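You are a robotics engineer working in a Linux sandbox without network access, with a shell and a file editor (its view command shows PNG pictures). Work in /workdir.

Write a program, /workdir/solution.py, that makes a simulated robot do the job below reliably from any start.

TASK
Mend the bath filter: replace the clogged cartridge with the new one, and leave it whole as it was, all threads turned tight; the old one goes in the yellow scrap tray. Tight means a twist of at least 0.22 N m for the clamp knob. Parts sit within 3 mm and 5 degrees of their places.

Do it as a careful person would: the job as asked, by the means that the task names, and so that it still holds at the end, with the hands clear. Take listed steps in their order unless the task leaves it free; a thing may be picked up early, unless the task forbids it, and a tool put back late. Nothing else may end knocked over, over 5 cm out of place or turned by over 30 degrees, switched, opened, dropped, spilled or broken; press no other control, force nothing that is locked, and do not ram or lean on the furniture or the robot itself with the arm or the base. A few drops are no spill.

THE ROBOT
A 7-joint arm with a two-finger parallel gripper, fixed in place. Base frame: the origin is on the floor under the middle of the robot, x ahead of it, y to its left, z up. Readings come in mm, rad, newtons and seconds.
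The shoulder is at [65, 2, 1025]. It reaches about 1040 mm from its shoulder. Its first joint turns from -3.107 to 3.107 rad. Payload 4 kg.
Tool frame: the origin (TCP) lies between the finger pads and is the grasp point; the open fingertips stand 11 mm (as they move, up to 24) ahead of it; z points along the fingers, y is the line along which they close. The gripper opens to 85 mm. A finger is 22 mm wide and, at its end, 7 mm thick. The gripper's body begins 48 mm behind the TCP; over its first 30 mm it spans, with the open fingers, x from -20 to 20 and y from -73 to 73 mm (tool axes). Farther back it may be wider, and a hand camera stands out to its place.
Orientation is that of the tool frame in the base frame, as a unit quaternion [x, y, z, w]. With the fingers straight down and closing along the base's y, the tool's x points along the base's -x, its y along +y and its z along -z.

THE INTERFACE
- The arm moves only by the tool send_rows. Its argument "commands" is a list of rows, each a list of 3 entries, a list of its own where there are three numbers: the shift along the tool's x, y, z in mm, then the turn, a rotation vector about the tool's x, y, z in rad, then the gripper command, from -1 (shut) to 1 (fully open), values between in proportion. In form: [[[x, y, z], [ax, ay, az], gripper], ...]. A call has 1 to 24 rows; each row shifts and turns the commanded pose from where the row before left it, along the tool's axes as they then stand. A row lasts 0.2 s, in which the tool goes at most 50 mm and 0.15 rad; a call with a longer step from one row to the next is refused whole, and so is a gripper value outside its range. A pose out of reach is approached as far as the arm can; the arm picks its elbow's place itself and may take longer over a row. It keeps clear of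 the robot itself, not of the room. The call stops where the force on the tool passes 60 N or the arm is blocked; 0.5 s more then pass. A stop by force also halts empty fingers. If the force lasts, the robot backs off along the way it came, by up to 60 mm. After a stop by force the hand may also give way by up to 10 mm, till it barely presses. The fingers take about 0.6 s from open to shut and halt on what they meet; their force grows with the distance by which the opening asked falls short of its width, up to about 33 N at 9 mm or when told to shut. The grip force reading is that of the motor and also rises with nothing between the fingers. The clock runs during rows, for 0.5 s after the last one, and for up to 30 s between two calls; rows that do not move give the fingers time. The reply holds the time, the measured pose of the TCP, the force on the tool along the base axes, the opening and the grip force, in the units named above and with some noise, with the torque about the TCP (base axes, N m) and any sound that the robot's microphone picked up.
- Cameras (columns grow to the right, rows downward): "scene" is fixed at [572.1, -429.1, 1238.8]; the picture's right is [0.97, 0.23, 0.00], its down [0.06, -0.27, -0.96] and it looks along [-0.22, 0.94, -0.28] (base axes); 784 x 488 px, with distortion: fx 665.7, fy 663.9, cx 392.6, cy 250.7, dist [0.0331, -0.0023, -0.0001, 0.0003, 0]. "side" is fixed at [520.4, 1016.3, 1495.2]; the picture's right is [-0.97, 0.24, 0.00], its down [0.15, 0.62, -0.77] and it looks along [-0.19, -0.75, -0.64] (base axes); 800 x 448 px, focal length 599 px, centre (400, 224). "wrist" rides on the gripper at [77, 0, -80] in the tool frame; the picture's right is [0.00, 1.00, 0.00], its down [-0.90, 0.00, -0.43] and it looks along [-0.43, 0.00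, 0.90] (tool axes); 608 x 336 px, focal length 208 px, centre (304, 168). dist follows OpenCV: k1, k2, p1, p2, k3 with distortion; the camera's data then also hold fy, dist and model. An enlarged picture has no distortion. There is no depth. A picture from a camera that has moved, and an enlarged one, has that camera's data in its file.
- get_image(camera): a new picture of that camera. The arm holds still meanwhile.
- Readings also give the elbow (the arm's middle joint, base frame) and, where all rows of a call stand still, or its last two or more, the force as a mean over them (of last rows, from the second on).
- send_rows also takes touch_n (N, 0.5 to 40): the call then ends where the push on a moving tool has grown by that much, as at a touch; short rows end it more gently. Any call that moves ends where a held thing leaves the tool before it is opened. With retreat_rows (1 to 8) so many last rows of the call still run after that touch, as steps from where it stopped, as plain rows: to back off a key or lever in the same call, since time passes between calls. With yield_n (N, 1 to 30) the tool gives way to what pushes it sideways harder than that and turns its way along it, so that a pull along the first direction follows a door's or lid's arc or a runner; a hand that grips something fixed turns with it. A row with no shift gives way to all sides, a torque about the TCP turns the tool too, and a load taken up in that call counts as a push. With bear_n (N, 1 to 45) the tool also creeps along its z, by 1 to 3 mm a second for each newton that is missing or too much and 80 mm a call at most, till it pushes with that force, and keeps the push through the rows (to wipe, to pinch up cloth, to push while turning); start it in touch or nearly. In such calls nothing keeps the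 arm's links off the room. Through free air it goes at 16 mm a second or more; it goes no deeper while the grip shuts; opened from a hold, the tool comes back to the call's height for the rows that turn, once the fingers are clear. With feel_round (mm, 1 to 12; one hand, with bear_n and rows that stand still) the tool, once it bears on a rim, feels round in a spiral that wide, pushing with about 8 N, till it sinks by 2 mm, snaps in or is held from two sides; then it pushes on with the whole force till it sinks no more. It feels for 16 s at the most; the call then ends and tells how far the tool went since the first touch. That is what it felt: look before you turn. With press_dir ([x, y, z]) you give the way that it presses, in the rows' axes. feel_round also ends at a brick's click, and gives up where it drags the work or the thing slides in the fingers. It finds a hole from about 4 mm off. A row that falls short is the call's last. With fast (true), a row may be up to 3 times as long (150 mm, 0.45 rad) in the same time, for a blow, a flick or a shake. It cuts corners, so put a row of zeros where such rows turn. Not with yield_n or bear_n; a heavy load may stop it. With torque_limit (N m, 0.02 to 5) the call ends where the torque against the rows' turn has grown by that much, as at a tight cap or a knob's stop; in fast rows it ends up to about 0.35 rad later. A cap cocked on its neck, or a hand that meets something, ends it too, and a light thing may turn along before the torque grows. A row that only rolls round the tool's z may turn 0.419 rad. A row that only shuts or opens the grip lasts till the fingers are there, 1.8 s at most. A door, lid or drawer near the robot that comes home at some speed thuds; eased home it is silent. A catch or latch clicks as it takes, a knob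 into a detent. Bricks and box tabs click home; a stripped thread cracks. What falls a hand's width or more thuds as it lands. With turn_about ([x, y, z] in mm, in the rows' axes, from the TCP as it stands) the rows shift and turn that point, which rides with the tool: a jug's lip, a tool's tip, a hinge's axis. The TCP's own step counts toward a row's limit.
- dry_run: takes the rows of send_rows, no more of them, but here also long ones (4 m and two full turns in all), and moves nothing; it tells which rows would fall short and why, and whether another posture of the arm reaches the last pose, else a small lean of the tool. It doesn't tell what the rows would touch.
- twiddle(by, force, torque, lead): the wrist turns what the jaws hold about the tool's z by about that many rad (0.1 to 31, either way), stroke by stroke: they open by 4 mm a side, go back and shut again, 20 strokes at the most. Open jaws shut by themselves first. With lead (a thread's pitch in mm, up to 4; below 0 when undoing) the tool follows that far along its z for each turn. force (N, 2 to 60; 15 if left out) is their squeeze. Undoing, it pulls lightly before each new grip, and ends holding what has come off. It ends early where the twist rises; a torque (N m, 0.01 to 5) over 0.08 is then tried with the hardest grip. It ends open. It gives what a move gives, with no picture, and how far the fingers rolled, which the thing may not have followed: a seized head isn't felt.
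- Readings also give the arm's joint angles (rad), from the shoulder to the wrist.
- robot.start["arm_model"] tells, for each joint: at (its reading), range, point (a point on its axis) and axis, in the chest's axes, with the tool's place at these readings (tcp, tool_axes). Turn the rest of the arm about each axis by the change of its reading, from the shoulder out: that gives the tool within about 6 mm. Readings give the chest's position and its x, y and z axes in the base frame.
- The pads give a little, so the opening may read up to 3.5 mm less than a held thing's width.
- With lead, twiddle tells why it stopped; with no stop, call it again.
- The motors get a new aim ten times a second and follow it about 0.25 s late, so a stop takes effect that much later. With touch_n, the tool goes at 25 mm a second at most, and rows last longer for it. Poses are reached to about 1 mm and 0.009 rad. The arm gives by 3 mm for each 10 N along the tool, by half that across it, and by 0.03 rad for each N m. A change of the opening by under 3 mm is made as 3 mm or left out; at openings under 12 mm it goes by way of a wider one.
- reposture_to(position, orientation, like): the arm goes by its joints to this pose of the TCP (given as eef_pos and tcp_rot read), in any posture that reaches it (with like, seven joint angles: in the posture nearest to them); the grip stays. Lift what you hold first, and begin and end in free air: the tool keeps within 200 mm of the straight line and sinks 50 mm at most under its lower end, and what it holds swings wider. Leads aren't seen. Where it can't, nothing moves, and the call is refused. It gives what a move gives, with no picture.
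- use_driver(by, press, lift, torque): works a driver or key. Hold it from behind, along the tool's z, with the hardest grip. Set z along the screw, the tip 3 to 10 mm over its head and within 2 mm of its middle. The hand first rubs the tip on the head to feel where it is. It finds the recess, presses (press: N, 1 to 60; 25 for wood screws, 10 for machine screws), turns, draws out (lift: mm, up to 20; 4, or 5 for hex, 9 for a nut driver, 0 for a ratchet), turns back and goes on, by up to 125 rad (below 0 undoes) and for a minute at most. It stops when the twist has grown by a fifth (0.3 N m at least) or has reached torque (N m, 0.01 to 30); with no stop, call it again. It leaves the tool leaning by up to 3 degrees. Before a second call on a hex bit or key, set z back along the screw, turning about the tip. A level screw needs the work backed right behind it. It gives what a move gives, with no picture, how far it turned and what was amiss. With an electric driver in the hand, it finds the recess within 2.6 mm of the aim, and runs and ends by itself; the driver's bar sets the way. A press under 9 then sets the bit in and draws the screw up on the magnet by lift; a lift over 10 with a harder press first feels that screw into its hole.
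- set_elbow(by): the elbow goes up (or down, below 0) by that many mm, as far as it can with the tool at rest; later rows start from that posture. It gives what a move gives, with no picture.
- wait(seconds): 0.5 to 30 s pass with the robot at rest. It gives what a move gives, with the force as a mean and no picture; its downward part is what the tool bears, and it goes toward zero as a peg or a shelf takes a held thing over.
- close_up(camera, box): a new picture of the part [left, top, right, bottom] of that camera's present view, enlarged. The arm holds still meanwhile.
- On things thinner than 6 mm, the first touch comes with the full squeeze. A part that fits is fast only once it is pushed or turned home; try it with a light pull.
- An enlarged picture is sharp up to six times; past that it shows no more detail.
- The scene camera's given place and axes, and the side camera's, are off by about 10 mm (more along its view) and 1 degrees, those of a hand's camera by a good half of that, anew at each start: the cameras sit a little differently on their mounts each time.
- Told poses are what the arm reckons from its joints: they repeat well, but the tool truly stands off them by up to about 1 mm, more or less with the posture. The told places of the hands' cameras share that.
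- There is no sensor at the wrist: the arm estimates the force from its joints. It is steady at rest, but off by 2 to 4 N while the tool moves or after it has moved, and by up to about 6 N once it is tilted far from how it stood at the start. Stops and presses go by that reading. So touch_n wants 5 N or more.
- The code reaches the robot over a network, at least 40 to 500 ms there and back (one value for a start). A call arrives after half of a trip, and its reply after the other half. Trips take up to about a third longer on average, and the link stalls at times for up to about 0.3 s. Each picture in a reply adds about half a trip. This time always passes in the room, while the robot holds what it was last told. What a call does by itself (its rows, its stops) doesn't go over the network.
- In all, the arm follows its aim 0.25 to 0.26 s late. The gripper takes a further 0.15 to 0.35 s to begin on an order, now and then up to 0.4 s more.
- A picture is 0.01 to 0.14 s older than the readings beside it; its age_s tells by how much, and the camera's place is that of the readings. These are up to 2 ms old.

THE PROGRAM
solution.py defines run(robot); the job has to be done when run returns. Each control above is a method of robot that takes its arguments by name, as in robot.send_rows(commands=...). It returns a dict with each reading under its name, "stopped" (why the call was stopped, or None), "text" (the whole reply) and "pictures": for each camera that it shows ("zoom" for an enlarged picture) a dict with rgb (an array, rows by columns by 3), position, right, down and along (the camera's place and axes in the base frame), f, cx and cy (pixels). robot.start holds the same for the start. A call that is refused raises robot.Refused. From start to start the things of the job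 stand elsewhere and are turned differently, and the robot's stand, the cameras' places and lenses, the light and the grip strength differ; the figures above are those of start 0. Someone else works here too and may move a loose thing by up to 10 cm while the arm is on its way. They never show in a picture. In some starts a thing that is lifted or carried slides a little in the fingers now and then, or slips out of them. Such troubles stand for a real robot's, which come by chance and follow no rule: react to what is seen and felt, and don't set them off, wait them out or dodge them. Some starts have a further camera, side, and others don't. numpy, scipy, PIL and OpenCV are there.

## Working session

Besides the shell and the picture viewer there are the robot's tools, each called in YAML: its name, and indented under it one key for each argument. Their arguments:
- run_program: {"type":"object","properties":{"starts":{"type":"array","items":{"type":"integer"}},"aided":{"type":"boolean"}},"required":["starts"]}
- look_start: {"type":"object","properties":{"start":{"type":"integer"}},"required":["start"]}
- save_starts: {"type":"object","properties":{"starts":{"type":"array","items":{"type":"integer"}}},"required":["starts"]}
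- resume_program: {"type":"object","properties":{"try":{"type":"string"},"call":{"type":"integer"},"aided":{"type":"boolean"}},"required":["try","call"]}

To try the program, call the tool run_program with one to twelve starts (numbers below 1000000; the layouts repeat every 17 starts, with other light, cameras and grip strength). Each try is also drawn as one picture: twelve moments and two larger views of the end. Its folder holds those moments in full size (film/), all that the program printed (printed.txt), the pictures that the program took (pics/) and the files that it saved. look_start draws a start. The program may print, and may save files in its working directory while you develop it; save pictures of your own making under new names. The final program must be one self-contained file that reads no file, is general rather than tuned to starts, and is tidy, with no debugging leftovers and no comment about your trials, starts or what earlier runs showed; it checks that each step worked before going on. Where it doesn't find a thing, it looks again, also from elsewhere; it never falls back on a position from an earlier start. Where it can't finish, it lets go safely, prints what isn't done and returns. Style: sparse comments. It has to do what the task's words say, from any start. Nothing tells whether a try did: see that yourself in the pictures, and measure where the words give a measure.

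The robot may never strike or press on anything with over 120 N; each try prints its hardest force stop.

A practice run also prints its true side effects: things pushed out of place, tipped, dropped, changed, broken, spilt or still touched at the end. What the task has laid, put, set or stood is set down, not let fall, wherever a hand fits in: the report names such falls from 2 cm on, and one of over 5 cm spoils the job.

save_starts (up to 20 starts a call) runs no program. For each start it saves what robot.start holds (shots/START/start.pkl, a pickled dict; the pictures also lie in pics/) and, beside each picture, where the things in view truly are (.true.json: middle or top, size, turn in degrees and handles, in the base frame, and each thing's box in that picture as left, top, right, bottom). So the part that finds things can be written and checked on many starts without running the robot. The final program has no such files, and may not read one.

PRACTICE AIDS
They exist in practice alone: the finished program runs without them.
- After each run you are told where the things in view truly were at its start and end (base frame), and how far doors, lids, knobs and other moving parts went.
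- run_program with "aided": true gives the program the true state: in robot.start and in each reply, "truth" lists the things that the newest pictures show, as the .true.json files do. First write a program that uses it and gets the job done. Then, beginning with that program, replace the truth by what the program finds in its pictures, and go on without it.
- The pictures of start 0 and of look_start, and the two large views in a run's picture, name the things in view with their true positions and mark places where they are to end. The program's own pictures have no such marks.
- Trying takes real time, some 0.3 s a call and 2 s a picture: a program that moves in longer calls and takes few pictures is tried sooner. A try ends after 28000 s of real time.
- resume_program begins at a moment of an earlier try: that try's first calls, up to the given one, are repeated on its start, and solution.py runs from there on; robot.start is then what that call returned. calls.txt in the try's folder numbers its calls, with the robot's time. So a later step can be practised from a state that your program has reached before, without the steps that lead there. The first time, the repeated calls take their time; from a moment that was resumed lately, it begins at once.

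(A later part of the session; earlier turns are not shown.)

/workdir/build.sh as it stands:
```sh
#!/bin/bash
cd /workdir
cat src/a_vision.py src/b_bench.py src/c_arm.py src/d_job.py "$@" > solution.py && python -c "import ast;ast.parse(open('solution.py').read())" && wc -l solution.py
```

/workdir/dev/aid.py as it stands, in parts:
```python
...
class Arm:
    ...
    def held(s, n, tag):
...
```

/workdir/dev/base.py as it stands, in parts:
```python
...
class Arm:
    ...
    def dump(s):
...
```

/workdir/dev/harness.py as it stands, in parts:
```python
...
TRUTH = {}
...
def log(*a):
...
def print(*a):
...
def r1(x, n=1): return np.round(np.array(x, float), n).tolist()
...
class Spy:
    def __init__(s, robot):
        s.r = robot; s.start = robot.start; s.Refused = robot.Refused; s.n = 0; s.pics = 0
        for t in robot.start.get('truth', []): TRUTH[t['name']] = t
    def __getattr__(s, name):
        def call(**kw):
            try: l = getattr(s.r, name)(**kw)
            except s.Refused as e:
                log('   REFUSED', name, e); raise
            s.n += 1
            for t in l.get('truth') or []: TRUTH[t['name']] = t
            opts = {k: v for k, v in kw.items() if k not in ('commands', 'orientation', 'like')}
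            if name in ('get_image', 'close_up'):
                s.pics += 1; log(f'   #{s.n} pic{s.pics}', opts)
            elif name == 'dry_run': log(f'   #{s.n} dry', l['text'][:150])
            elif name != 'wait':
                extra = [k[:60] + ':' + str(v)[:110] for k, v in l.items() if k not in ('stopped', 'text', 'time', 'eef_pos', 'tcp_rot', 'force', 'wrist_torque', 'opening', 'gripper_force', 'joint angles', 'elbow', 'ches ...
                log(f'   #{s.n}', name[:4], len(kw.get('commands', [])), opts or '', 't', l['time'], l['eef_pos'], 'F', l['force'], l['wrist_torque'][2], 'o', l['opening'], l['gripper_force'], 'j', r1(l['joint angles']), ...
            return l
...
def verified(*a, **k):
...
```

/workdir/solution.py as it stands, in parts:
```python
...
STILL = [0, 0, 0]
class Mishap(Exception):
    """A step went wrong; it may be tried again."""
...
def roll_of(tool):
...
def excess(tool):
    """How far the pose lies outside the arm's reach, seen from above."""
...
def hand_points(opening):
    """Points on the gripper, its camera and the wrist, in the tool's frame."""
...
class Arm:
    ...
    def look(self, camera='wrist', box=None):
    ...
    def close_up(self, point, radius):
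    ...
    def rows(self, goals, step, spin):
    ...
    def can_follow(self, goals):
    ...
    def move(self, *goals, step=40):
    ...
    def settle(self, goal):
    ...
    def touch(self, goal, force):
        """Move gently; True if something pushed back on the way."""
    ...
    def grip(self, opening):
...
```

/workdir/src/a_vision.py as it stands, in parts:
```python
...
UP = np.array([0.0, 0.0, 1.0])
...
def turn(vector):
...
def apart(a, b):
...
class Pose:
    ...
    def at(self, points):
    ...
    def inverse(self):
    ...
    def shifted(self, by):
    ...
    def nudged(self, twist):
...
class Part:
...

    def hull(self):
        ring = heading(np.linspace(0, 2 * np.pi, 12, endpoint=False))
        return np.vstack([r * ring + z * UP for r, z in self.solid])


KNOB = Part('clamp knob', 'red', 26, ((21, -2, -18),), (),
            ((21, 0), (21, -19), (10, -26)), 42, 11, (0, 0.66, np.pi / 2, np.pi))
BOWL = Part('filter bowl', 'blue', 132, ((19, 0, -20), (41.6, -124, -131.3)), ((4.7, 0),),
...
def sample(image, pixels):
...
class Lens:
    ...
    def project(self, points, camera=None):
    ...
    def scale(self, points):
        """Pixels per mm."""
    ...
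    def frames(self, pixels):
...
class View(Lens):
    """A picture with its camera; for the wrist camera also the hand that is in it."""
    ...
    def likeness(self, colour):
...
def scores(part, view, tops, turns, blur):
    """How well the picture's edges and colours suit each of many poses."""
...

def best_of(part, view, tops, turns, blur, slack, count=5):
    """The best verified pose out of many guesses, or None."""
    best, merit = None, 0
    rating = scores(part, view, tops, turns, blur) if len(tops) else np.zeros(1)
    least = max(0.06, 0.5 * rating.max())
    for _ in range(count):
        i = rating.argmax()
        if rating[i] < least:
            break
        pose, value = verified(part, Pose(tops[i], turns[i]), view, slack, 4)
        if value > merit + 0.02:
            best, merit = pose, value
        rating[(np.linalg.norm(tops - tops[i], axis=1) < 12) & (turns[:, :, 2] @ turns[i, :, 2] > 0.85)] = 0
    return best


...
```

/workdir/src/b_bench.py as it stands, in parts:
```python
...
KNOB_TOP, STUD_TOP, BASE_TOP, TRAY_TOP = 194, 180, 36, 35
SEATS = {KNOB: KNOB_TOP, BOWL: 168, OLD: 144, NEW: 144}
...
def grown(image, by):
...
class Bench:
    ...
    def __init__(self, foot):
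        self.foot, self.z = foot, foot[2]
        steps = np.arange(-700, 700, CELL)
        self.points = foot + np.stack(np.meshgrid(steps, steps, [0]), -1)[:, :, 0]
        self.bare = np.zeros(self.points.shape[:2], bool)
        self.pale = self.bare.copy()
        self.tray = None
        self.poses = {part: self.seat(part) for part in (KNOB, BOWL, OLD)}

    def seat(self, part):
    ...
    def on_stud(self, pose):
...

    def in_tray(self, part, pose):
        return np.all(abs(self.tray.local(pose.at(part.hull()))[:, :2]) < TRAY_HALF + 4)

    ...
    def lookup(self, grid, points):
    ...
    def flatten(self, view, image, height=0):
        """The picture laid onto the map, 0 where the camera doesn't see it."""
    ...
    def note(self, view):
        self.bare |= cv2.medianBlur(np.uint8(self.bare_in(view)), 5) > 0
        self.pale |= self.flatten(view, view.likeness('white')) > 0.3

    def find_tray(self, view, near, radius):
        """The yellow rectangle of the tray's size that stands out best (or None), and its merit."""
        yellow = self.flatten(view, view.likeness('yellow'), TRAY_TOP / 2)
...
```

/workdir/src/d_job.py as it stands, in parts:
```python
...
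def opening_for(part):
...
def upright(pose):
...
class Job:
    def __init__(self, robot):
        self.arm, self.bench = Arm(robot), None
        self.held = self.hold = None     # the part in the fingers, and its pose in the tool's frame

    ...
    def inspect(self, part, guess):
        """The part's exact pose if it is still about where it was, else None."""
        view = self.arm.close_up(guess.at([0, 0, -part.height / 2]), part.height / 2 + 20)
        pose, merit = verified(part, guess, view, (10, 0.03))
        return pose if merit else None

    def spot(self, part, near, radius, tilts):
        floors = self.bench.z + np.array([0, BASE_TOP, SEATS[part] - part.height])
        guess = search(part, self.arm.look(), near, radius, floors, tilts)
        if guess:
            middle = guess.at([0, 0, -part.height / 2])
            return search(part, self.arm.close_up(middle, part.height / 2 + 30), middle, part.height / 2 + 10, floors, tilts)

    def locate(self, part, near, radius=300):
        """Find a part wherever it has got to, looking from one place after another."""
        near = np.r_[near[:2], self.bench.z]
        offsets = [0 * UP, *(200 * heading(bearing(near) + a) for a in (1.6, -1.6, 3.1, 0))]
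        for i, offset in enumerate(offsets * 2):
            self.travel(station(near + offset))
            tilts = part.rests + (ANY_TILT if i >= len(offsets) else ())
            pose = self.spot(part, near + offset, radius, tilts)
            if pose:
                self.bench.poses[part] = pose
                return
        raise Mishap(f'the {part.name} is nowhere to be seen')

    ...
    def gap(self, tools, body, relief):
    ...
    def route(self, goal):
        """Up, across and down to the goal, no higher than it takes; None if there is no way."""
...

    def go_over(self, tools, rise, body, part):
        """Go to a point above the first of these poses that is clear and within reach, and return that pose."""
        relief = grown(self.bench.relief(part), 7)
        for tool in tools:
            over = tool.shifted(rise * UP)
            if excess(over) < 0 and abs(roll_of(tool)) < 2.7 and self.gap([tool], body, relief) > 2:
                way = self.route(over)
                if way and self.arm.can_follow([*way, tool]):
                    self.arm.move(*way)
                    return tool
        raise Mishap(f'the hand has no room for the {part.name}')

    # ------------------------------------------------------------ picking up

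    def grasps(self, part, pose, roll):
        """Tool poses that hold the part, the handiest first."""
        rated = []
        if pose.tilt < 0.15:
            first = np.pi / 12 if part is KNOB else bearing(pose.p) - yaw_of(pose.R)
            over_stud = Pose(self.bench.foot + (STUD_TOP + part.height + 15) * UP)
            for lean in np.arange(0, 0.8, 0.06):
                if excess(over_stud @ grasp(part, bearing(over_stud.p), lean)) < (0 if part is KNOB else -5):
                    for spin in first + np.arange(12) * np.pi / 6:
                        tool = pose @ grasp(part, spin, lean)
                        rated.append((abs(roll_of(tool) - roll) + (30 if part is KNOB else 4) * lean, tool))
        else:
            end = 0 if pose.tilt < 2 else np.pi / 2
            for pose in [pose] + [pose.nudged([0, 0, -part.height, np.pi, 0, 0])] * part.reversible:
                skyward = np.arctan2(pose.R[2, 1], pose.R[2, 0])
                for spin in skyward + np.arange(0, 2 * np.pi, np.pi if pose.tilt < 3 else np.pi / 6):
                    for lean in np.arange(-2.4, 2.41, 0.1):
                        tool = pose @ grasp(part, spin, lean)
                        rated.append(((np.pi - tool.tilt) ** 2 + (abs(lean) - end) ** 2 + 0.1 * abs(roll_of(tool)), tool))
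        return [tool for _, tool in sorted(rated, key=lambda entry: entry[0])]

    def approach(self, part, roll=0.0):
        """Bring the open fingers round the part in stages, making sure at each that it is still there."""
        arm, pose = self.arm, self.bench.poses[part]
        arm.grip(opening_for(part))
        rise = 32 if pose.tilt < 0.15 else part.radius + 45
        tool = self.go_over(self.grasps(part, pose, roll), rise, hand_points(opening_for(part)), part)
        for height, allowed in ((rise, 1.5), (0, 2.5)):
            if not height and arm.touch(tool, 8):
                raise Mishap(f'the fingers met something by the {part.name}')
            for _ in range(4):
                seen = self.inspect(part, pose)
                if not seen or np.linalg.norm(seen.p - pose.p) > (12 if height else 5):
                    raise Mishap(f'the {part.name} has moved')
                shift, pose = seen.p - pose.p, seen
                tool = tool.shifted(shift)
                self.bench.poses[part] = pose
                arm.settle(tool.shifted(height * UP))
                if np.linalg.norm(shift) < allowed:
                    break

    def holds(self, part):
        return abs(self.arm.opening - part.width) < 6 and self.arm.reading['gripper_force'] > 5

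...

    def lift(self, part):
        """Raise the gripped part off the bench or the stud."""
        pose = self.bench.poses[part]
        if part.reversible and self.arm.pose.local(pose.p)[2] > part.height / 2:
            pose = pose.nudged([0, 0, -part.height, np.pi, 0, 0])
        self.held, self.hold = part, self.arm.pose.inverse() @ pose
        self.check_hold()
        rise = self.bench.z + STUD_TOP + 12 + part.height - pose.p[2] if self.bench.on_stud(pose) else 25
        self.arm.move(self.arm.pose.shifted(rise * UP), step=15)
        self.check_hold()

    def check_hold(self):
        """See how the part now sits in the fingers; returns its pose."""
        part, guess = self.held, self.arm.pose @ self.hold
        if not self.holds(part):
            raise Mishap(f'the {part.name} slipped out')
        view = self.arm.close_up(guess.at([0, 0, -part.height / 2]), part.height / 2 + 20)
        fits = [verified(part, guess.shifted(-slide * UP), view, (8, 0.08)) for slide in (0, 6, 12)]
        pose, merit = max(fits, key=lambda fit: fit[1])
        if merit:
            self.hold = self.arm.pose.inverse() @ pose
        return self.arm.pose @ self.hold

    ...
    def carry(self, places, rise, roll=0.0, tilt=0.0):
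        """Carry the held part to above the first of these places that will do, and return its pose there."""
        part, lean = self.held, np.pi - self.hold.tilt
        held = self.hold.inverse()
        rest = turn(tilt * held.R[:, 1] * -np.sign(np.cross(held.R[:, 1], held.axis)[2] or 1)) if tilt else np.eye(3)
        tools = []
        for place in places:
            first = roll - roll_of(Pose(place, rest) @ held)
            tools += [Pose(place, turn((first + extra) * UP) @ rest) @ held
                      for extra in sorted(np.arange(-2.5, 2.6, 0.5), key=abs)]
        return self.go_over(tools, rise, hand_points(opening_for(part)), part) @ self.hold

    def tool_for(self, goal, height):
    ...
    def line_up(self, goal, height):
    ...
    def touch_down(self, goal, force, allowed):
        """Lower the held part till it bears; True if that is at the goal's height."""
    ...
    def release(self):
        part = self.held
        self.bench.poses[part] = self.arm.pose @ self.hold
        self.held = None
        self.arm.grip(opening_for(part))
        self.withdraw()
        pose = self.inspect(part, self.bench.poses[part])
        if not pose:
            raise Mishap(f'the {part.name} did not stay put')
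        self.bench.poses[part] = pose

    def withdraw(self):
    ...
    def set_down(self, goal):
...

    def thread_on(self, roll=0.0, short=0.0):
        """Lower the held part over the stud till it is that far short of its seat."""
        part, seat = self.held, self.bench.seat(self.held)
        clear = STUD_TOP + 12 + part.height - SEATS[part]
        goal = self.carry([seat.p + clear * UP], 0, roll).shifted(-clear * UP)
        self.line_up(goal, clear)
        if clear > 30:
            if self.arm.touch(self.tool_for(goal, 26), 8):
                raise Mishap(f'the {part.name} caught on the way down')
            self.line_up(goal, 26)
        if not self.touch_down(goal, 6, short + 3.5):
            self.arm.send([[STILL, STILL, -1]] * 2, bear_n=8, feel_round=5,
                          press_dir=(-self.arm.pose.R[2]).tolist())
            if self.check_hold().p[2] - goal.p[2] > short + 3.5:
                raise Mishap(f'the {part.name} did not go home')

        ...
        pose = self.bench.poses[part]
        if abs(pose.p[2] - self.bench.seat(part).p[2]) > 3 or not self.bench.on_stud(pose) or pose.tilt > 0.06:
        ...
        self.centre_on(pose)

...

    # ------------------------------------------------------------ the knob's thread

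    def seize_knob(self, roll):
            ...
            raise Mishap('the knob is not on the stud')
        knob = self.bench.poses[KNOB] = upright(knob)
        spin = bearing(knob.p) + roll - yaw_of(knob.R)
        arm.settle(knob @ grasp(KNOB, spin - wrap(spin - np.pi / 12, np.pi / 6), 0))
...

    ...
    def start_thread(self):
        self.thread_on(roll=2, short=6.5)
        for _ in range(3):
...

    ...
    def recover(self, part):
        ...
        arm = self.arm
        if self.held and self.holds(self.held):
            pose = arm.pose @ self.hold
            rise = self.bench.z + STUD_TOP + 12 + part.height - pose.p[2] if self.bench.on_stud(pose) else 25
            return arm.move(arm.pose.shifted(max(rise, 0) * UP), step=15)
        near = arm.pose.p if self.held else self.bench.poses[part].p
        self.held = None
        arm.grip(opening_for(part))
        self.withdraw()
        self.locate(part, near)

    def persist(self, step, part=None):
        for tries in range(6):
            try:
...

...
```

```bash
cd /workdir; python - <<'E'
def sub(path, *pairs):
    s=open(path).read()
    for a,b in pairs:
        assert s.count(a)==1,(a,s.count(a))
        s=s.replace(a,b)
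    open(path,'w').write(s)
s=open('src/a_vision.py').read()
s=s[:s.index("def best_of(")]+'''def search(part, view, near, radius, floors, tilts, possible):
    """The best pose of the part at rest on any of the floors, within the radius; None if it isn't there."""
    depth = (part.drums[0][1] + part.drums[0][2]) / 2
    steps = np.arange(-radius, radius + 1, 4.0)
    grid = np.stack(np.meshgrid(steps, steps, [0]), -1).reshape(-1, 3)
    grid = grid[np.linalg.norm(grid, axis=1) <= radius] + near * [1, 1, 0]
    side = int(part.radius * view.scale(np.r_[near[:2], floors[0] + 30])) | 1
    patches = cv2.blur(view.likeness(part.colour), (side, side))
    tops, turns = [], []
    for floor in floors:
        for tilt in tilts:
            middles = grid + (floor + part.rise(tilt) + depth * np.cos(tilt)) * UP
            pixels = view.project(middles)
            middles = middles[(sample(patches, pixels) > 0.3) & view.frames(pixels) & possible(middles, floor)]
            for way in np.radians(np.arange(0, 180 if part.reversible else 360, 12)) if 0 < tilt < 3 else [0.0]:
                R = turn(way * UP) @ turn([0, tilt, 0])
                tops.append(middles - depth * R[:, 2])
                turns.append(np.broadcast_to(R, (len(middles), 3, 3)))
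    tops, turns = np.concatenate(tops), np.concatenate(turns)
    rating = scores(part, view, tops, turns, 2.0) if len(tops) else np.zeros(1)
    best, merit, least = None, 0, max(0.06, 0.4 * rating.max())
    for _ in range(8):
        i = rating.argmax()
        if rating[i] < least:
            break
        pose, value = verified(part, Pose(tops[i], turns[i]), view, (4, 0.15), 4)
        if value > merit + 0.02:
            best, merit = pose, value
        rating[(np.linalg.norm(tops - tops[i], axis=1) < 12) & (turns[:, :, 2] @ turns[i, :, 2] > 0.85)] = 0
    return best
'''
open('src/a_vision.py','w').write(s)
sub('src/a_vision.py',("(10, -26)), 42, 11,","(10, -26)), 42, 12,"))
sub('src/b_bench.py',
("""    def in_tray(""","""    def record(self, part, pose):
        \"\"\"Note a part's pose; one that is seated also tells where the stud is.\"\"\"
        self.poses[part] = pose
        if self.on_stud(pose) and pose.tilt < 0.05 and abs(pose.p[2] - self.seat(part).p[2]) < 3:
            off = (pose.p - self.foot) * [1, 1, 0]
            self.foot = self.foot + off * (1 if np.linalg.norm(off) > 3 else 0.25)

    def bears(self, points, floor):
        \"\"\"Whether there is anything at that height for a part to rest on.\"\"\"
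        return self.lookup(self.extent, points) > 0 if floor == self.z else apart(points, self.foot) < 130

    def in_tray("""),
("""        self.pale = self.bare.copy()
""","""        self.pale = self.bare.copy()
        self.extent = np.zeros(self.bare.shape, np.uint8)
"""),
("""        self.pale |= self.flatten(view, view.likeness('white')) > 0.3
""","""        self.pale |= self.flatten(view, view.likeness('white')) > 0.3
        patches, _ = cv2.findContours(np.uint8(self.bare), cv2.RETR_EXTERNAL, cv2.CHAIN_APPROX_SIMPLE)
        cv2.fillConvexPoly(self.extent, cv2.convexHull(max(patches, key=cv2.contourArea)), 1)
"""))
s=open('src/d_job.py').read()
def between(a,b,new):
    global s
    i=s.index(a); j=s.index(b,i); s=s[:i]+new+s[j:]
between("    def spot(self","    def locate(",'''    def spot(self, part, near, radius, tilts):
        bench = self.bench
        places = bench.z + np.array([0, BASE_TOP, SEATS[part] - part.height]), tilts, bench.bears
        guess = search(part, self.arm.look(), near, radius, *places)
        if guess:
            reach = part.height / 2 + 20
            return search(part, self.arm.close_up(part.middle(guess), reach + 10), part.middle(guess), reach, *places)

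''')
between("    def go_over(","    # ------------------------------------------------------------ picking",'''    def plan(self, part, tools, rise):
        """The first of these tool poses that is clear and within reach, and the way to a point above it."""
        relief, body = grown(self.bench.relief(part), 7), hand_points(opening_for(part))
        for tool in tools:
            over = tool.shifted(rise * UP)
            if excess(over) < 0 and abs(roll_of(tool)) < 2.7 and self.gap([tool], body, relief) > 2:
                way = self.route(over)
                if way and self.arm.can_follow([*way, tool]):
                    return tool, way
        raise Mishap(f'the hand has no room for the {part.name}')

''')
between("    def approach(","    def holds(",'''    def approach(self, part, roll=0.0):
        """Bring the open fingers round the part, making sure on the way that it is still there."""
        arm, pose = self.arm, self.bench.poses[part]
        arm.grip(opening_for(part))
        rise = 32 if pose.tilt < 0.15 else part.radius + 45
        tool, way = self.plan(part, self.grasps(part, pose, roll), rise)
        arm.move(*way)
        for height, allowed in ((rise, 12), (rise, 2), (0, 5)):
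            seen = self.inspect(part, pose)
            if not seen or np.linalg.norm(seen.p - pose.p) > allowed:
                raise Mishap(f'the {part.name} has moved')
            tool, pose = tool.shifted(seen.p - pose.p), seen
            self.bench.record(part, pose)
            if allowed > 2:
                arm.settle(tool.shifted(height * UP))
            elif arm.touch(tool, 8):
                raise Mishap(f'the fingers met something by the {part.name}')

''')
between("    def lift(","    def check_hold(",'''    def raise_clear(self):
        pose = self.arm.pose @ self.hold
        rise = self.bench.z + STUD_TOP + 12 + self.held.height - pose.p[2] if self.bench.on_stud(pose) else 25
        self.arm.move(self.arm.pose.shifted(max(rise, 0) * UP), step=15)

    def lift(self, part):
        pose = self.bench.poses[part]
        if part.reversible and np.linalg.norm(pose.p - self.arm.pose.p) > part.height / 2:
            pose = self.bench.poses[part] = part.reversed(pose)
        self.held, self.hold = part, self.arm.pose.inverse() @ pose
        self.check_hold()
        self.first_hold = self.hold
        self.raise_clear()
        self.secure()

    def secure(self):
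        """Put the part back if it has slid so far that it may fall."""
        part, origin = self.held, self.bench.poses[self.held]
        self.check_hold()
        if np.linalg.norm(self.hold.p - self.first_hold.p) > part.grip - 3 and apart(origin.p, self.arm.pose.p) < 60:
            if self.bench.on_stud(origin):
                self.lower_over_stud(origin, 0)
                self.release()
            else:
                self.arm.move(self.tool_for(origin, 12), step=25)
                self.set_down(origin)
            raise Mishap(f'the {part.name} slid in the fingers')

''')
s=s.replace("guess.at([0, 0, -part.height / 2])","part.middle(guess)").replace("pose.nudged([0, 0, -part.height, np.pi, 0, 0])","part.reversed(pose)")
s=s.replace("""        return self.go_over(tools, rise, hand_points(opening_for(part)), part) @ self.hold
""","""        tool, way = self.plan(part, tools, rise)
        goal = tool @ self.hold
        if way[0].p[2] > self.arm.pose.p[2] + 20:
            self.arm.move(way.pop(0))
            self.secure()
        self.arm.move(*way)
        return goal
""")
s=s.replace("        part, lean = self.held, np.pi - self.hold.tilt\n        held = self.hold.inverse()","        part, held = self.held, self.hold.inverse()")
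s=s.replace("""did not stay put')
        self.bench.poses[part] = pose""","""did not stay put')
        self.bench.record(part, pose)""")
between("    def thread_on(","    # ------------------------------------------------------------ the knob",'''    def lower_over_stud(self, goal, short):
        """Lower the held part from above the stud till it is at most that far short of the goal."""
        part = self.held
        height = self.check_hold().p[2] - goal.p[2]
        self.arm.settle(self.tool_for(goal, height))
        if height > 30:
            if self.arm.touch(self.tool_for(goal, 26), 8):
                raise Mishap(f'the {part.name} caught on the way down')
            self.line_up(goal, 26)
        if not self.touch_down(goal, 6, short + 3.5):
            self.arm.send([[STILL, STILL, -1]] * 2, bear_n=8, feel_round=5, press_dir=(-self.arm.pose.R[2]).tolist())
            if self.check_hold().p[2] - goal.p[2] > short + 3.5:
                raise Mishap(f'the {part.name} did not go home')

    def bring_to_stud(self, roll=0.0, short=0.0):
        part = self.held
        clear = STUD_TOP + 15 + part.height - SEATS[part]
        self.lower_over_stud(self.carry([self.bench.seat(part).p + clear * UP], 0, roll).shifted(-clear * UP), short)

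    def fit(self):
        part = self.held
        self.bring_to_stud()
        self.release()
        if not self.bench.is_seated(part):
            raise Mishap(f'the {part.name} does not sit right')

''')
s=s.replace("self.thread_on(roll=2","self.bring_to_stud(roll=2")
s=s.replace("        knob = self.bench.poses[KNOB] = upright(knob)\n","        knob = upright(knob)\n        self.bench.record(KNOB, knob)\n")
between("        if self.held and self.holds(self.held):","    def persist(",'''        if self.held and self.holds(self.held):
            return self.raise_clear()
        lost, self.held = self.held, None
        near = arm.pose.p if lost else self.bench.poses[part].p
        arm.grip(opening_for(part))
        self.withdraw()
        pose = not lost and self.inspect(part, self.bench.poses[part])
        if not pose or np.linalg.norm(pose.p - near) > 2:
            self.locate(part, near)

''')
s=s.replace("for tries in range(6):","for tries in range(9):")
s=s.replace("self.held = self.hold = None     # the part in the fingers, and its pose in the tool's frame","self.held = None                      # the part in the fingers\n        self.hold = self.first_hold = None    # its pose in the tool's frame, now and when it was gripped")
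open('src/d_job.py','w').write(s)
sub('src/a_vision.py',("""    def hull(self):""","""    def middle(self, pose):
        return pose.at([0, 0, -self.height / 2])

    def reversed(self, pose):
        return pose.nudged([0, 0, -self.height, np.pi, 0, 0])

    def hull(self):"""))
sub('src/b_bench.py',("""    def record(self""","""    def is_seated(self, part):
        pose = self.poses[part]
        return self.on_stud(pose) and pose.tilt < 0.06 and abs(pose.p[2] - self.seat(part).p[2]) < 3

    def record(self"""),("if self.on_stud(pose) and pose.tilt < 0.05 and abs(pose.p[2] - self.seat(part).p[2]) < 3:","if self.is_seated(part):"))
sub('dev/harness.py',("thread_on","bring_to_stud lower_over_stud secure"),
("""            opts = {""","""            b = TRUTH.get('filter base')
            if b and (b['centre'], b['yaw']) != getattr(s, 'base', None) : s.base = (b['centre'], b['yaw']); log('BASE', s.base)
            opts = {"""),("s.pics = 0","s.pics = 0; s.base = None"))
E
cat > dev/drops.py <<'E'


# ================= dev: deliberate drops
import random
JOB = []
_init = Job.__init__
def init(self, robot): _init(self, robot); JOB.append(self)
Job.__init__ = init
SAVED = []
_search = search
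def search(part, view, *a):
    out = _search(part, view, *a)
    if DROPPED:
        SAVED.append(dict(part=part.name, view=dict(rgb=view.raw, position=view.camera.p, right=view.camera.R[:, 0], down=view.camera.R[:, 1], along=view.camera.R[:, 2], f=view.f, cx=view.centre[0], cy=view.centre[1]), hand=(view.hand.p, view.hand.R), opening=view.opening, args=a[:4], truth=TRUTH.get(part.name), out=out and (out.p, out.R)))
        pickle.dump(SAVED, open('searches.pkl', 'wb'))
    return out
_vinit = View.__init__
def vinit(self, picture, *a): _vinit(self, picture, *a); self.raw = picture['rgb']
View.__init__ = vinit
DROPPED = []
_carry, _send = Job.carry, Arm.send
STATE = dict(left=None, n=0)
def carry(self, *a, **k):
    if 'rng' not in STATE:
        STATE['rng'] = random.Random(int(self.arm.cameras['scene']['rgb'].sum()) + SEED)
        STATE['plan'] = set(STATE['rng'].sample(range(6), DROPS))
    step = STEP[0]
    if step in STATE['plan'] and self.bench.poses[self.held].tilt < 0.15:
        STATE['plan'].discard(step); STATE['left'] = STATE['rng'].randint(1, 12)
    try: return _carry(self, *a, **k)
    finally: STATE['left'] = None
def send(self, rows, **limits):
    if STATE['left'] is None or limits: return _send(self, rows, **limits)
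    if len(rows) <= STATE['left']:
        STATE['left'] -= len(rows); return _send(self, rows)
    k, STATE['left'] = STATE['left'], None
    part = JOB[0].held
    g = min(part.width + 12, 85) / 42.5 - 1
    _send(self, rows[:k] + [[r[0], r[1], g] for r in rows[k:k + 3]])
    _send(self, [[STILL, STILL, -1]])
    DROPPED.append(part.name); print('DROP', part.name, r1(self.pose.p, 0))
    raise Mishap('test drop')
Job.carry, Arm.send = carry, send
STEP = [-4]
_persist = Job.persist
def persist(self, *a): STEP[0] += 1; return _persist(self, *a)
Job.persist = persist
E
echo "SEED, DROPS = 0, 3" > /tmp/seed.py; ./build.sh dev/harness.py dev/drops.py /tmp/seed.py; python -c "
import os; os.chdir('/tmp'); exec(open('/workdir/solution.py').read())"
```

```text
1309 solution.py
```

run_program:
  starts: [0,1,2,3,4,5,6,7,9,12,13,15]
  aided: true

```text
start 0: the program ran to its end; ended at 593 s after 499 calls; force stops 0; side effects: bf clogged was dropped, not set down; picture: runs/026_start0/film.png
truly, at the start (base frame, mm): new cartridge middle [600.0, 332.0, 810.0], turned 74.0 degrees; filter bowl middle [495.0, 453.0, 862.0], turned -45.0 degrees; clamp knob middle [495.0, 453.0, 941.0], turned -45.0 degrees; clogged cartridge middle [495.0, 453.0, 854.0], turned -45.0 degrees; yellow scrap tray top [258.0, 563.0, 764.0], turned -41.0 degrees
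truly, at the end (base frame, mm): new cartridge middle [495.0, 452.0, 854.0], turned -39.0 degrees; filter bowl middle [496.0, 452.0, 862.0], turned -45.0 degrees; clamp knob middle [345.0, 791.0, 773.0], turned 74.0 degrees; clogged cartridge middle [255.0, 561.0, 814.0], turned -21.0 degrees; yellow scrap tray top [258.0, 564.0, 764.0], turned -41.0 degrees
DROP clogged cartridge [253.0, 563.0, 921.0]
Mishap: test drop.
DROP new cartridge [600.0, 334.0, 1018.0]
Mishap: test drop.
DROP clamp knob [615.0, 170.0, 984.0]
Mishap: test drop.
Mishap: the hand has no room for the clamp knob.
Mishap: the hand has no room for the clamp knob.
Mishap: the hand has no room for the clamp knob.
Mishap: the hand has no room for the clamp knob.
Mishap: the hand has no room for the clamp knob.
Mishap: the knob is not on the stud.
Mishap: the hand has no room for the clamp knob.
Mishap: the hand has no room for the clamp knob.
Mishap: the hand has no room for the clamp knob.
Mishap: the hand has no room for the clamp knob.
Mishap: the hand has no room for the clamp knob.
Mishap: the hand has no room for the clamp knob.
Mishap: the hand has no room for the clamp knob.
Mishap: the hand has no room for the clamp knob.
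Not done: tightening the knob

start 1: the program ran to its end; ended at 258 s after 184 calls; force stops 0; side effects: none; picture: runs/026_start1/film.png
truly, at the start (base frame, mm): new cartridge middle [605.0, 37.0, 810.0], turned 145.0 degrees; filter bowl middle [460.0, 276.0, 862.0], turned -45.0 degrees; clamp knob middle [460.0, 276.0, 941.0], turned -45.0 degrees; clogged cartridge middle [460.0, 276.0, 854.0], turned -45.0 degrees; yellow scrap tray top [255.0, 395.0, 764.0], turned -14.0 degrees
truly, at the end (base frame, mm): new cartridge middle [605.0, 37.0, 810.0], turned 145.0 degrees; filter bowl middle [460.0, 274.0, 862.0], turned -44.0 degrees; clamp knob middle [784.0, 190.0, 773.0], turned -82.0 degrees; clogged cartridge middle [460.0, 274.0, 854.0], turned -44.0 degrees; yellow scrap tray top [255.0, 395.0, 764.0], turned -14.0 degrees
DROP clamp knob [546.0, 239.0, 978.0]
Mishap: test drop.
Mishap: the hand has no room for the clamp knob.
Mishap: the hand has no room for the clamp knob.
Mishap: the hand has no room for the clamp knob.
Mishap: the hand has no room for the clamp knob.
Mishap: the hand has no room for the clamp knob.
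Mishap: the hand has no room for the clamp knob.
Mishap: the hand has no room for the clamp knob.
Mishap: the hand has no room for the clamp knob.
Not done: putting the knob aside, taking the bowl off, scrapping the clogged cartridge, fitting the new cartridge, fitting the bowl, starting the knob, tightening the knob

start 2: the program ran to its end; ended at 259 s after 211 calls; force stops 0; side effects: none; picture: runs/026_start2/film.png
truly, at the start (base frame, mm): new cartridge middle [720.0, 191.0, 810.0], turned 15.0 degrees; filter bowl middle [601.0, 347.0, 862.0], turned -45.0 degrees; clamp knob middle [601.0, 347.0, 941.0], turned -45.0 degrees; clogged cartridge middle [601.0, 347.0, 854.0], turned -45.0 degrees; yellow scrap tray top [434.0, 501.0, 764.0], turned -49.0 degrees
truly, at the end (base frame, mm): new cartridge middle [720.0, 191.0, 810.0], turned 15.0 degrees; filter bowl middle [601.0, 347.0, 862.0], turned -45.0 degrees; clamp knob middle [436.0, 254.0, 781.0], turned -4.0 degrees; clogged cartridge middle [601.0, 347.0, 854.0], turned -45.0 degrees; yellow scrap tray top [434.0, 501.0, 764.0], turned -49.0 degrees; filter base middle [601.0, 347.0, 850.0], turned -45.0 degrees
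DROP clamp knob [570.0, 203.0, 982.0]
Mishap: test drop.
Mishap: the hand has no room for the clamp knob.
Mishap: the hand has no room for the clamp knob.
Mishap: the hand has no room for the clamp knob.
Mishap: the hand has no room for the clamp knob.
Mishap: the hand has no room for the clamp knob.
Mishap: the hand has no room for the clamp knob.
Mishap: the hand has no room for the clamp knob.
Mishap: the hand has no room for the clamp knob.
Not done: putting the knob aside, taking the bowl off, scrapping the clogged cartridge, fitting the new cartridge, fitting the bowl, starting the knob, tightening the knob

start 3: the program ran to its end; ended at 792 s after 536 calls; force stops 0; side effects: none; picture: runs/026_start3/film.png
truly, at the start (base frame, mm): new cartridge middle [758.0, 126.0, 810.0], turned 17.0 degrees; filter bowl middle [601.0, 276.0, 862.0], turned -45.0 degrees; clamp knob middle [601.0, 276.0, 941.0], turned -45.0 degrees; clogged cartridge middle [601.0, 276.0, 854.0], turned -45.0 degrees; yellow scrap tray top [370.0, 396.0, 764.0], turned -81.0 degrees
truly, at the end (base frame, mm): new cartridge middle [600.0, 276.0, 854.0], turned 30.0 degrees; filter bowl middle [600.0, 277.0, 862.0], turned -45.0 degrees; clamp knob middle [601.0, 276.0, 941.0], turned 142.0 degrees; clogged cartridge middle [370.0, 396.0, 814.0], turned -19.0 degrees; yellow scrap tray top [370.0, 396.0, 764.0], turned -81.0 degrees; filter base middle [601.0, 276.0, 850.0], turned -45.0 degrees; yellow scrap tray middle [370.0, 396.0, 777.0], turned -81.0 degrees
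DROP clamp knob [604.0, 116.0, 981.0]
Mishap: test drop.
Mishap: the new cartridge has moved.
DROP clamp knob [601.0, 206.0, 983.0]
Mishap: test drop.

start 4: the program ran to its end; ended at 257 s after 215 calls; force stops 0; side effects: bf knob on the floor; picture: runs/026_start4/film.png
truly, at the start (base frame, mm): new cartridge middle [719.0, 283.0, 810.0], turned -82.0 degrees; filter bowl middle [566.0, 382.0, 862.0], turned -45.0 degrees; clamp knob middle [566.0, 382.0, 941.0], turned -45.0 degrees; clogged cartridge middle [566.0, 382.0, 854.0], turned -45.0 degrees; yellow scrap tray top [337.0, 541.0, 764.0], turned -64.0 degrees; yellow scrap tray middle [337.0, 541.0, 777.0], turned -64.0 degrees
truly, at the end (base frame, mm): new cartridge middle [719.0, 283.0, 810.0], turned -82.0 degrees; filter bowl middle [566.0, 382.0, 862.0], turned -45.0 degrees; clamp knob middle [-2633.0, 967.0, 13.0], turned 62.0 degrees; clogged cartridge middle [566.0, 382.0, 854.0], turned -45.0 degrees; yellow scrap tray top [337.0, 541.0, 764.0], turned -64.0 degrees; filter base middle [566.0, 382.0, 850.0], turned -45.0 degrees; sponge middle [848.0, 382.0, 776.0]
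DROP clamp knob [567.0, 329.0, 980.0]
Mishap: test drop.
Mishap: the hand has no room for the clamp knob.
Mishap: the hand has no room for the clamp knob.
Mishap: the hand has no room for the clamp knob.
Mishap: the hand has no room for the clamp knob.
Mishap: the hand has no room for the clamp knob.
Mishap: the hand has no room for the clamp knob.
Mishap: the hand has no room for the clamp knob.
Mishap: the hand has no room for the clamp knob.
Not done: putting the knob aside, taking the bowl off, scrapping the clogged cartridge, fitting the new cartridge, fitting the bowl, starting the knob, tightening the knob

start 5: the program ran to its end; ended at 410 s after 375 calls; force stops 0; side effects: none; picture: runs/026_start5/film.png
truly, at the start (base frame, mm): new cartridge middle [614.0, 275.0, 810.0], turned 28.0 degrees; filter bowl middle [459.0, 347.0, 862.0], turned -45.0 degrees; clamp knob middle [459.0, 347.0, 941.0], turned -45.0 degrees; clogged cartridge middle [459.0, 347.0, 854.0], turned -45.0 degrees; yellow scrap tray top [279.0, 533.0, 764.0], turned -50.0 degrees; yellow scrap tray middle [279.0, 533.0, 777.0], turned -50.0 degrees
truly, at the end (base frame, mm): new cartridge middle [459.0, 346.0, 854.0], turned 43.0 degrees; filter bowl middle [459.0, 346.0, 862.0], turned -45.0 degrees; clamp knob middle [437.0, 240.0, 773.0], turned -170.0 degrees; clogged cartridge middle [279.0, 539.0, 814.0], turned -17.0 degrees; yellow scrap tray top [279.0, 533.0, 764.0], turned -50.0 degrees
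DROP clamp knob [469.0, 244.0, 978.0]
Mishap: test drop.
DROP clamp knob [471.0, 213.0, 981.0]
Mishap: test drop.
Mishap: the hand has no room for the clamp knob.
Mishap: the hand has no room for the clamp knob.
Mishap: the hand has no room for the clamp knob.
Mishap: the hand has no room for the clamp knob.
Mishap: the hand has no room for the clamp knob.
Mishap: the hand has no room for the clamp knob.
Mishap: the hand has no room for the clamp knob.
Mishap: the arm fell short.
Not done: starting the knob, tightening the knob

start 6: the program ran to its end; ended at 247 s after 192 calls; force stops 0; side effects: none; picture: runs/026_start6/film.png
truly, at the start (base frame, mm): new cartridge middle [502.0, 143.0, 810.0], turned -145.0 degrees; filter bowl middle [424.0, 311.0, 862.0], turned -45.0 degrees; clamp knob middle [424.0, 311.0, 941.0], turned -45.0 degrees; clogged cartridge middle [424.0, 311.0, 854.0], turned -45.0 degrees; yellow scrap tray top [246.0, 440.0, 764.0], turned -30.0 degrees; filter base middle [424.0, 311.0, 850.0], turned -45.0 degrees; yellow scrap tray middle [246.0, 440.0, 777.0], turned -30.0 degrees
truly, at the end (base frame, mm): new cartridge middle [502.0, 143.0, 810.0], turned -145.0 degrees; filter bowl middle [424.0, 311.0, 862.0], turned -45.0 degrees; clamp knob middle [463.0, 175.0, 773.0], turned -14.0 degrees; clogged cartridge middle [424.0, 311.0, 854.0], turned -45.0 degrees; yellow scrap tray top [246.0, 440.0, 764.0], turned -30.0 degrees; filter base middle [424.0, 311.0, 850.0], turned -45.0 degrees
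DROP clamp knob [612.0, 204.0, 981.0]
Mishap: test drop.
Mishap: the clamp knob has moved.
Mishap: the hand has no room for the clamp knob.
Mishap: the hand has no room for the clamp knob.
Mishap: the hand has no room for the clamp knob.
Mishap: the hand has no room for the clamp knob.
Mishap: the hand has no room for the clamp knob.
Mishap: the hand has no room for the clamp knob.
Mishap: the hand has no room for the clamp knob.
Not done: putting the knob aside, taking the bowl off, scrapping the clogged cartridge, fitting the new cartridge, fitting the bowl, starting the knob, tightening the knob

start 7: the program ran to its end; ended at 450 s after 390 calls; force stops 0; side effects: bf clogged is still touched; picture: runs/026_start7/film.png
truly, at the start (base frame, mm): new cartridge middle [618.0, 149.0, 810.0], turned 115.0 degrees; filter bowl middle [601.0, 347.0, 862.0], turned -45.0 degrees; clamp knob middle [601.0, 347.0, 941.0], turned -45.0 degrees; clogged cartridge middle [601.0, 347.0, 854.0], turned -45.0 degrees; yellow scrap tray top [451.0, 509.0, 764.0], turned -53.0 degrees
truly, at the end (base frame, mm): new cartridge middle [618.0, 149.0, 810.0], turned 115.0 degrees; filter bowl middle [277.0, 586.0, 826.0], turned -6.0 degrees; clamp knob middle [417.0, 339.0, 773.0], turned -61.0 degrees; clogged cartridge middle [397.0, 532.0, 906.0], turned -117.0 degrees; yellow scrap tray top [434.0, 513.0, 764.0], turned -53.0 degrees; yellow scrap tray middle [434.0, 513.0, 777.0], turned -53.0 degrees; filter base middle [601.0, 347.0, 850.0], turned -45.0 degrees; steel strip middle [276.0, 907.0, 761.0], turned 102.0 degrees; steel strip middle [289.0, 925.0, 761.0], turned 109.0 degrees
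DROP clamp knob [473.0, 343.0, 981.0]
Mishap: test drop.
DROP clogged cartridge [498.0, 456.0, 1050.0]
Mishap: test drop.
Mishap: the clogged cartridge has moved.
Mishap: the clogged cartridge has moved.
Mishap: the clogged cartridge has moved.
Mishap: the clogged cartridge has moved.
Mishap: the hand has no room for the clogged cartridge.
Mishap: the hand has no room for the clogged cartridge.
Mishap: the hand has no room for the clogged cartridge.
Mishap: the hand has no room for the clogged cartridge.
Not done: scrapping the clogged cartridge, fitting the new cartridge, fitting the bowl, starting the knob, tightening the knob

start 9: the program ran to its end; ended at 334 s after 202 calls; force stops 0; side effects: none; picture: runs/026_start9/film.png
truly, at the start (base frame, mm): new cartridge middle [685.0, 103.0, 810.0], turned -43.0 degrees; filter bowl middle [495.0, 241.0, 862.0], turned -45.0 degrees; clamp knob middle [495.0, 241.0, 941.0], turned -45.0 degrees; clogged cartridge middle [495.0, 241.0, 854.0], turned -45.0 degrees; yellow scrap tray top [282.0, 344.0, 764.0], turned -83.0 degrees; filter base middle [495.0, 241.0, 850.0], turned -45.0 degrees; yellow scrap tray middle [282.0, 344.0, 777.0], turned -83.0 degrees
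truly, at the end (base frame, mm): new cartridge middle [685.0, 103.0, 810.0], turned -43.0 degrees; filter bowl middle [495.0, 240.0, 862.0], turned -45.0 degrees; clamp knob middle [454.0, 427.0, 773.0], turned 88.0 degrees; clogged cartridge middle [495.0, 240.0, 854.0], turned -45.0 degrees; yellow scrap tray top [282.0, 344.0, 764.0], turned -83.0 degrees; filter base middle [495.0, 240.0, 850.0], turned -45.0 degrees; yellow scrap tray middle [282.0, 344.0, 777.0], turned -83.0 degrees; stained cotton rag middle [677.0, 484.0, 763.0], its own corners [[433.0, 456.0, 767.0], [691.0, 256.0, 764.0], [900.0, 506.0, 765.0], [642.0, 706.0, 763.0]], 100% lying open
DROP clamp knob [454.0, 424.0, 980.0]
Mishap: test drop.
Mishap: the clamp knob did not stay put.
Mishap: the arm fell short.
Mishap: the arm fell short.
Mishap: the arm fell short.
Mishap: the arm fell short.
Mishap: the arm fell short.
Mishap: the arm fell short.
Mishap: the arm fell short.
Not done: putting the knob aside, taking the bowl off, scrapping the clogged cartridge, fitting the new cartridge, fitting the bowl, starting the knob, tightening the knob

start 12: the program ran to its end; ended at 873 s after 556 calls; force stops 0; side effects: none; picture: runs/026_start12/film.png
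truly, at the start (base frame, mm): new cartridge middle [708.0, 157.0, 810.0], turned 102.0 degrees; filter bowl middle [530.0, 276.0, 862.0], turned -45.0 degrees; clamp knob middle [530.0, 276.0, 941.0], turned -45.0 degrees; clogged cartridge middle [530.0, 276.0, 854.0], turned -45.0 degrees; yellow scrap tray top [321.0, 417.0, 764.0], turned -63.0 degrees; filter base middle [530.0, 276.0, 850.0], turned -45.0 degrees; yellow scrap tray middle [321.0, 417.0, 777.0], turned -63.0 degrees
truly, at the end (base frame, mm): new cartridge middle [529.0, 276.0, 854.0], turned -42.0 degrees; filter bowl middle [530.0, 276.0, 862.0], turned -43.0 degrees; clamp knob middle [530.0, 276.0, 941.0], turned 166.0 degrees; clogged cartridge middle [319.0, 417.0, 814.0], turned -17.0 degrees; yellow scrap tray top [321.0, 417.0, 764.0], turned -63.0 degrees; filter base middle [530.0, 276.0, 850.0], turned -46.0 degrees; yellow scrap tray middle [321.0, 417.0, 777.0], turned -63.0 degrees
DROP filter bowl [646.0, -13.0, 1089.0]
Mishap: test drop.
DROP new cartridge [589.0, 225.0, 1051.0]
Mishap: test drop.
DROP clamp knob [539.0, 178.0, 983.0]
Mishap: test drop.

start 13: the program ran to its end; ended at 588 s after 418 calls; force stops 0; side effects: bf clogged was dropped, not set down; picture: runs/026_start13/film.png
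truly, at the start (base frame, mm): new cartridge middle [785.0, 202.0, 810.0], turned 177.0 degrees; filter bowl middle [636.0, 311.0, 862.0], turned -45.0 degrees; clamp knob middle [636.0, 311.0, 941.0], turned -45.0 degrees; clogged cartridge middle [636.0, 311.0, 854.0], turned -45.0 degrees; yellow scrap tray top [418.0, 492.0, 764.0], turned -40.0 degrees
truly, at the end (base frame, mm): new cartridge middle [635.0, 311.0, 854.0], turned -169.0 degrees; filter bowl middle [636.0, 311.0, 862.0], turned -44.0 degrees; clamp knob middle [407.0, 366.0, 776.0], turned -170.0 degrees; clogged cartridge middle [414.0, 494.0, 814.0], turned -24.0 degrees; yellow scrap tray top [418.0, 492.0, 764.0], turned -40.0 degrees; yellow scrap tray middle [418.0, 492.0, 777.0], turned -40.0 degrees
DROP clamp knob [555.0, 311.0, 981.0]
Mishap: test drop.
DROP clogged cartridge [410.0, 493.0, 1050.0]
Mishap: test drop.
DROP clamp knob [497.0, 313.0, 983.0]
Mishap: test drop.
Mishap: the hand has no room for the clamp knob.
Mishap: the hand has no room for the clamp knob.
Mishap: the hand has no room for the clamp knob.
Mishap: the hand has no room for the clamp knob.
Mishap: the hand has no room for the clamp knob.
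Mishap: the hand has no room for the clamp knob.
Mishap: the hand has no room for the clamp knob.
Mishap: the hand has no room for the clamp knob.
Not done: starting the knob, tightening the knob

start 15: the program ran to its end; ended at 759 s after 491 calls; force stops 0; side effects: bf clogged was dropped, not set down; picture: runs/026_start15/film.png
truly, at the start (base frame, mm): new cartridge middle [668.0, 141.0, 810.0], turned -95.0 degrees; filter bowl middle [530.0, 276.0, 862.0], turned -45.0 degrees; clamp knob middle [530.0, 276.0, 941.0], turned -45.0 degrees; clogged cartridge middle [530.0, 276.0, 854.0], turned -45.0 degrees; yellow scrap tray top [308.0, 417.0, 764.0], turned -56.0 degrees
truly, at the end (base frame, mm): new cartridge middle [529.0, 275.0, 854.0], turned -77.0 degrees; filter bowl middle [529.0, 275.0, 862.0], turned -31.0 degrees; clamp knob middle [529.0, 276.0, 941.0], turned 111.0 degrees; clogged cartridge middle [305.0, 415.0, 814.0], turned -13.0 degrees; yellow scrap tray top [308.0, 417.0, 764.0], turned -56.0 degrees; filter base middle [529.0, 276.0, 850.0], turned -45.0 degrees; yellow scrap tray middle [308.0, 417.0, 777.0], turned -56.0 degrees
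Mishap: stopped in row 8: the held thing left the tool; the commanded pose is now the measured one.
DROP clogged cartridge [306.0, 415.0, 1048.0]
Mishap: test drop.
Mishap: the filter bowl has moved.
```

```bash
cd /workdir && ls && ./build.sh && wc -l solution.py src/* dev/* && cat build.sh
```

```text
build.sh
dev
ls_starts.py
pics
runs
shots
solution.py
src
start0
1185 solution.py
  1185 solution.py
   387 src/a_vision.py
   145 src/b_bench.py
   155 src/c_arm.py
   498 src/d_job.py
   173 dev/aid.py
    63 dev/base.py
    14 dev/calall.py
     3 dev/data.py
    47 dev/drops.py
    38 dev/e1.py
    14 dev/errs.py
    12 dev/findtest.py
    16 dev/fk.py
    76 dev/harness.py
    17 dev/knobfit.py
    35 dev/knobfit2.py
    12 dev/mont.py
     3 dev/mounts.pkl
    22 dev/ortho.py
    31 dev/parts.py
    20 dev/shapefit.py
    15 dev/sm.py
    11 dev/sumaid.py
    24 dev/wide.py
  3016 total
#!/bin/bash
cd /workdir
cat src/a_vision.py src/b_bench.py src/c_arm.py src/d_job.py "$@" > solution.py && python -c "import ast;ast.parse(open('solution.py').read())" && wc -l solution.py
```

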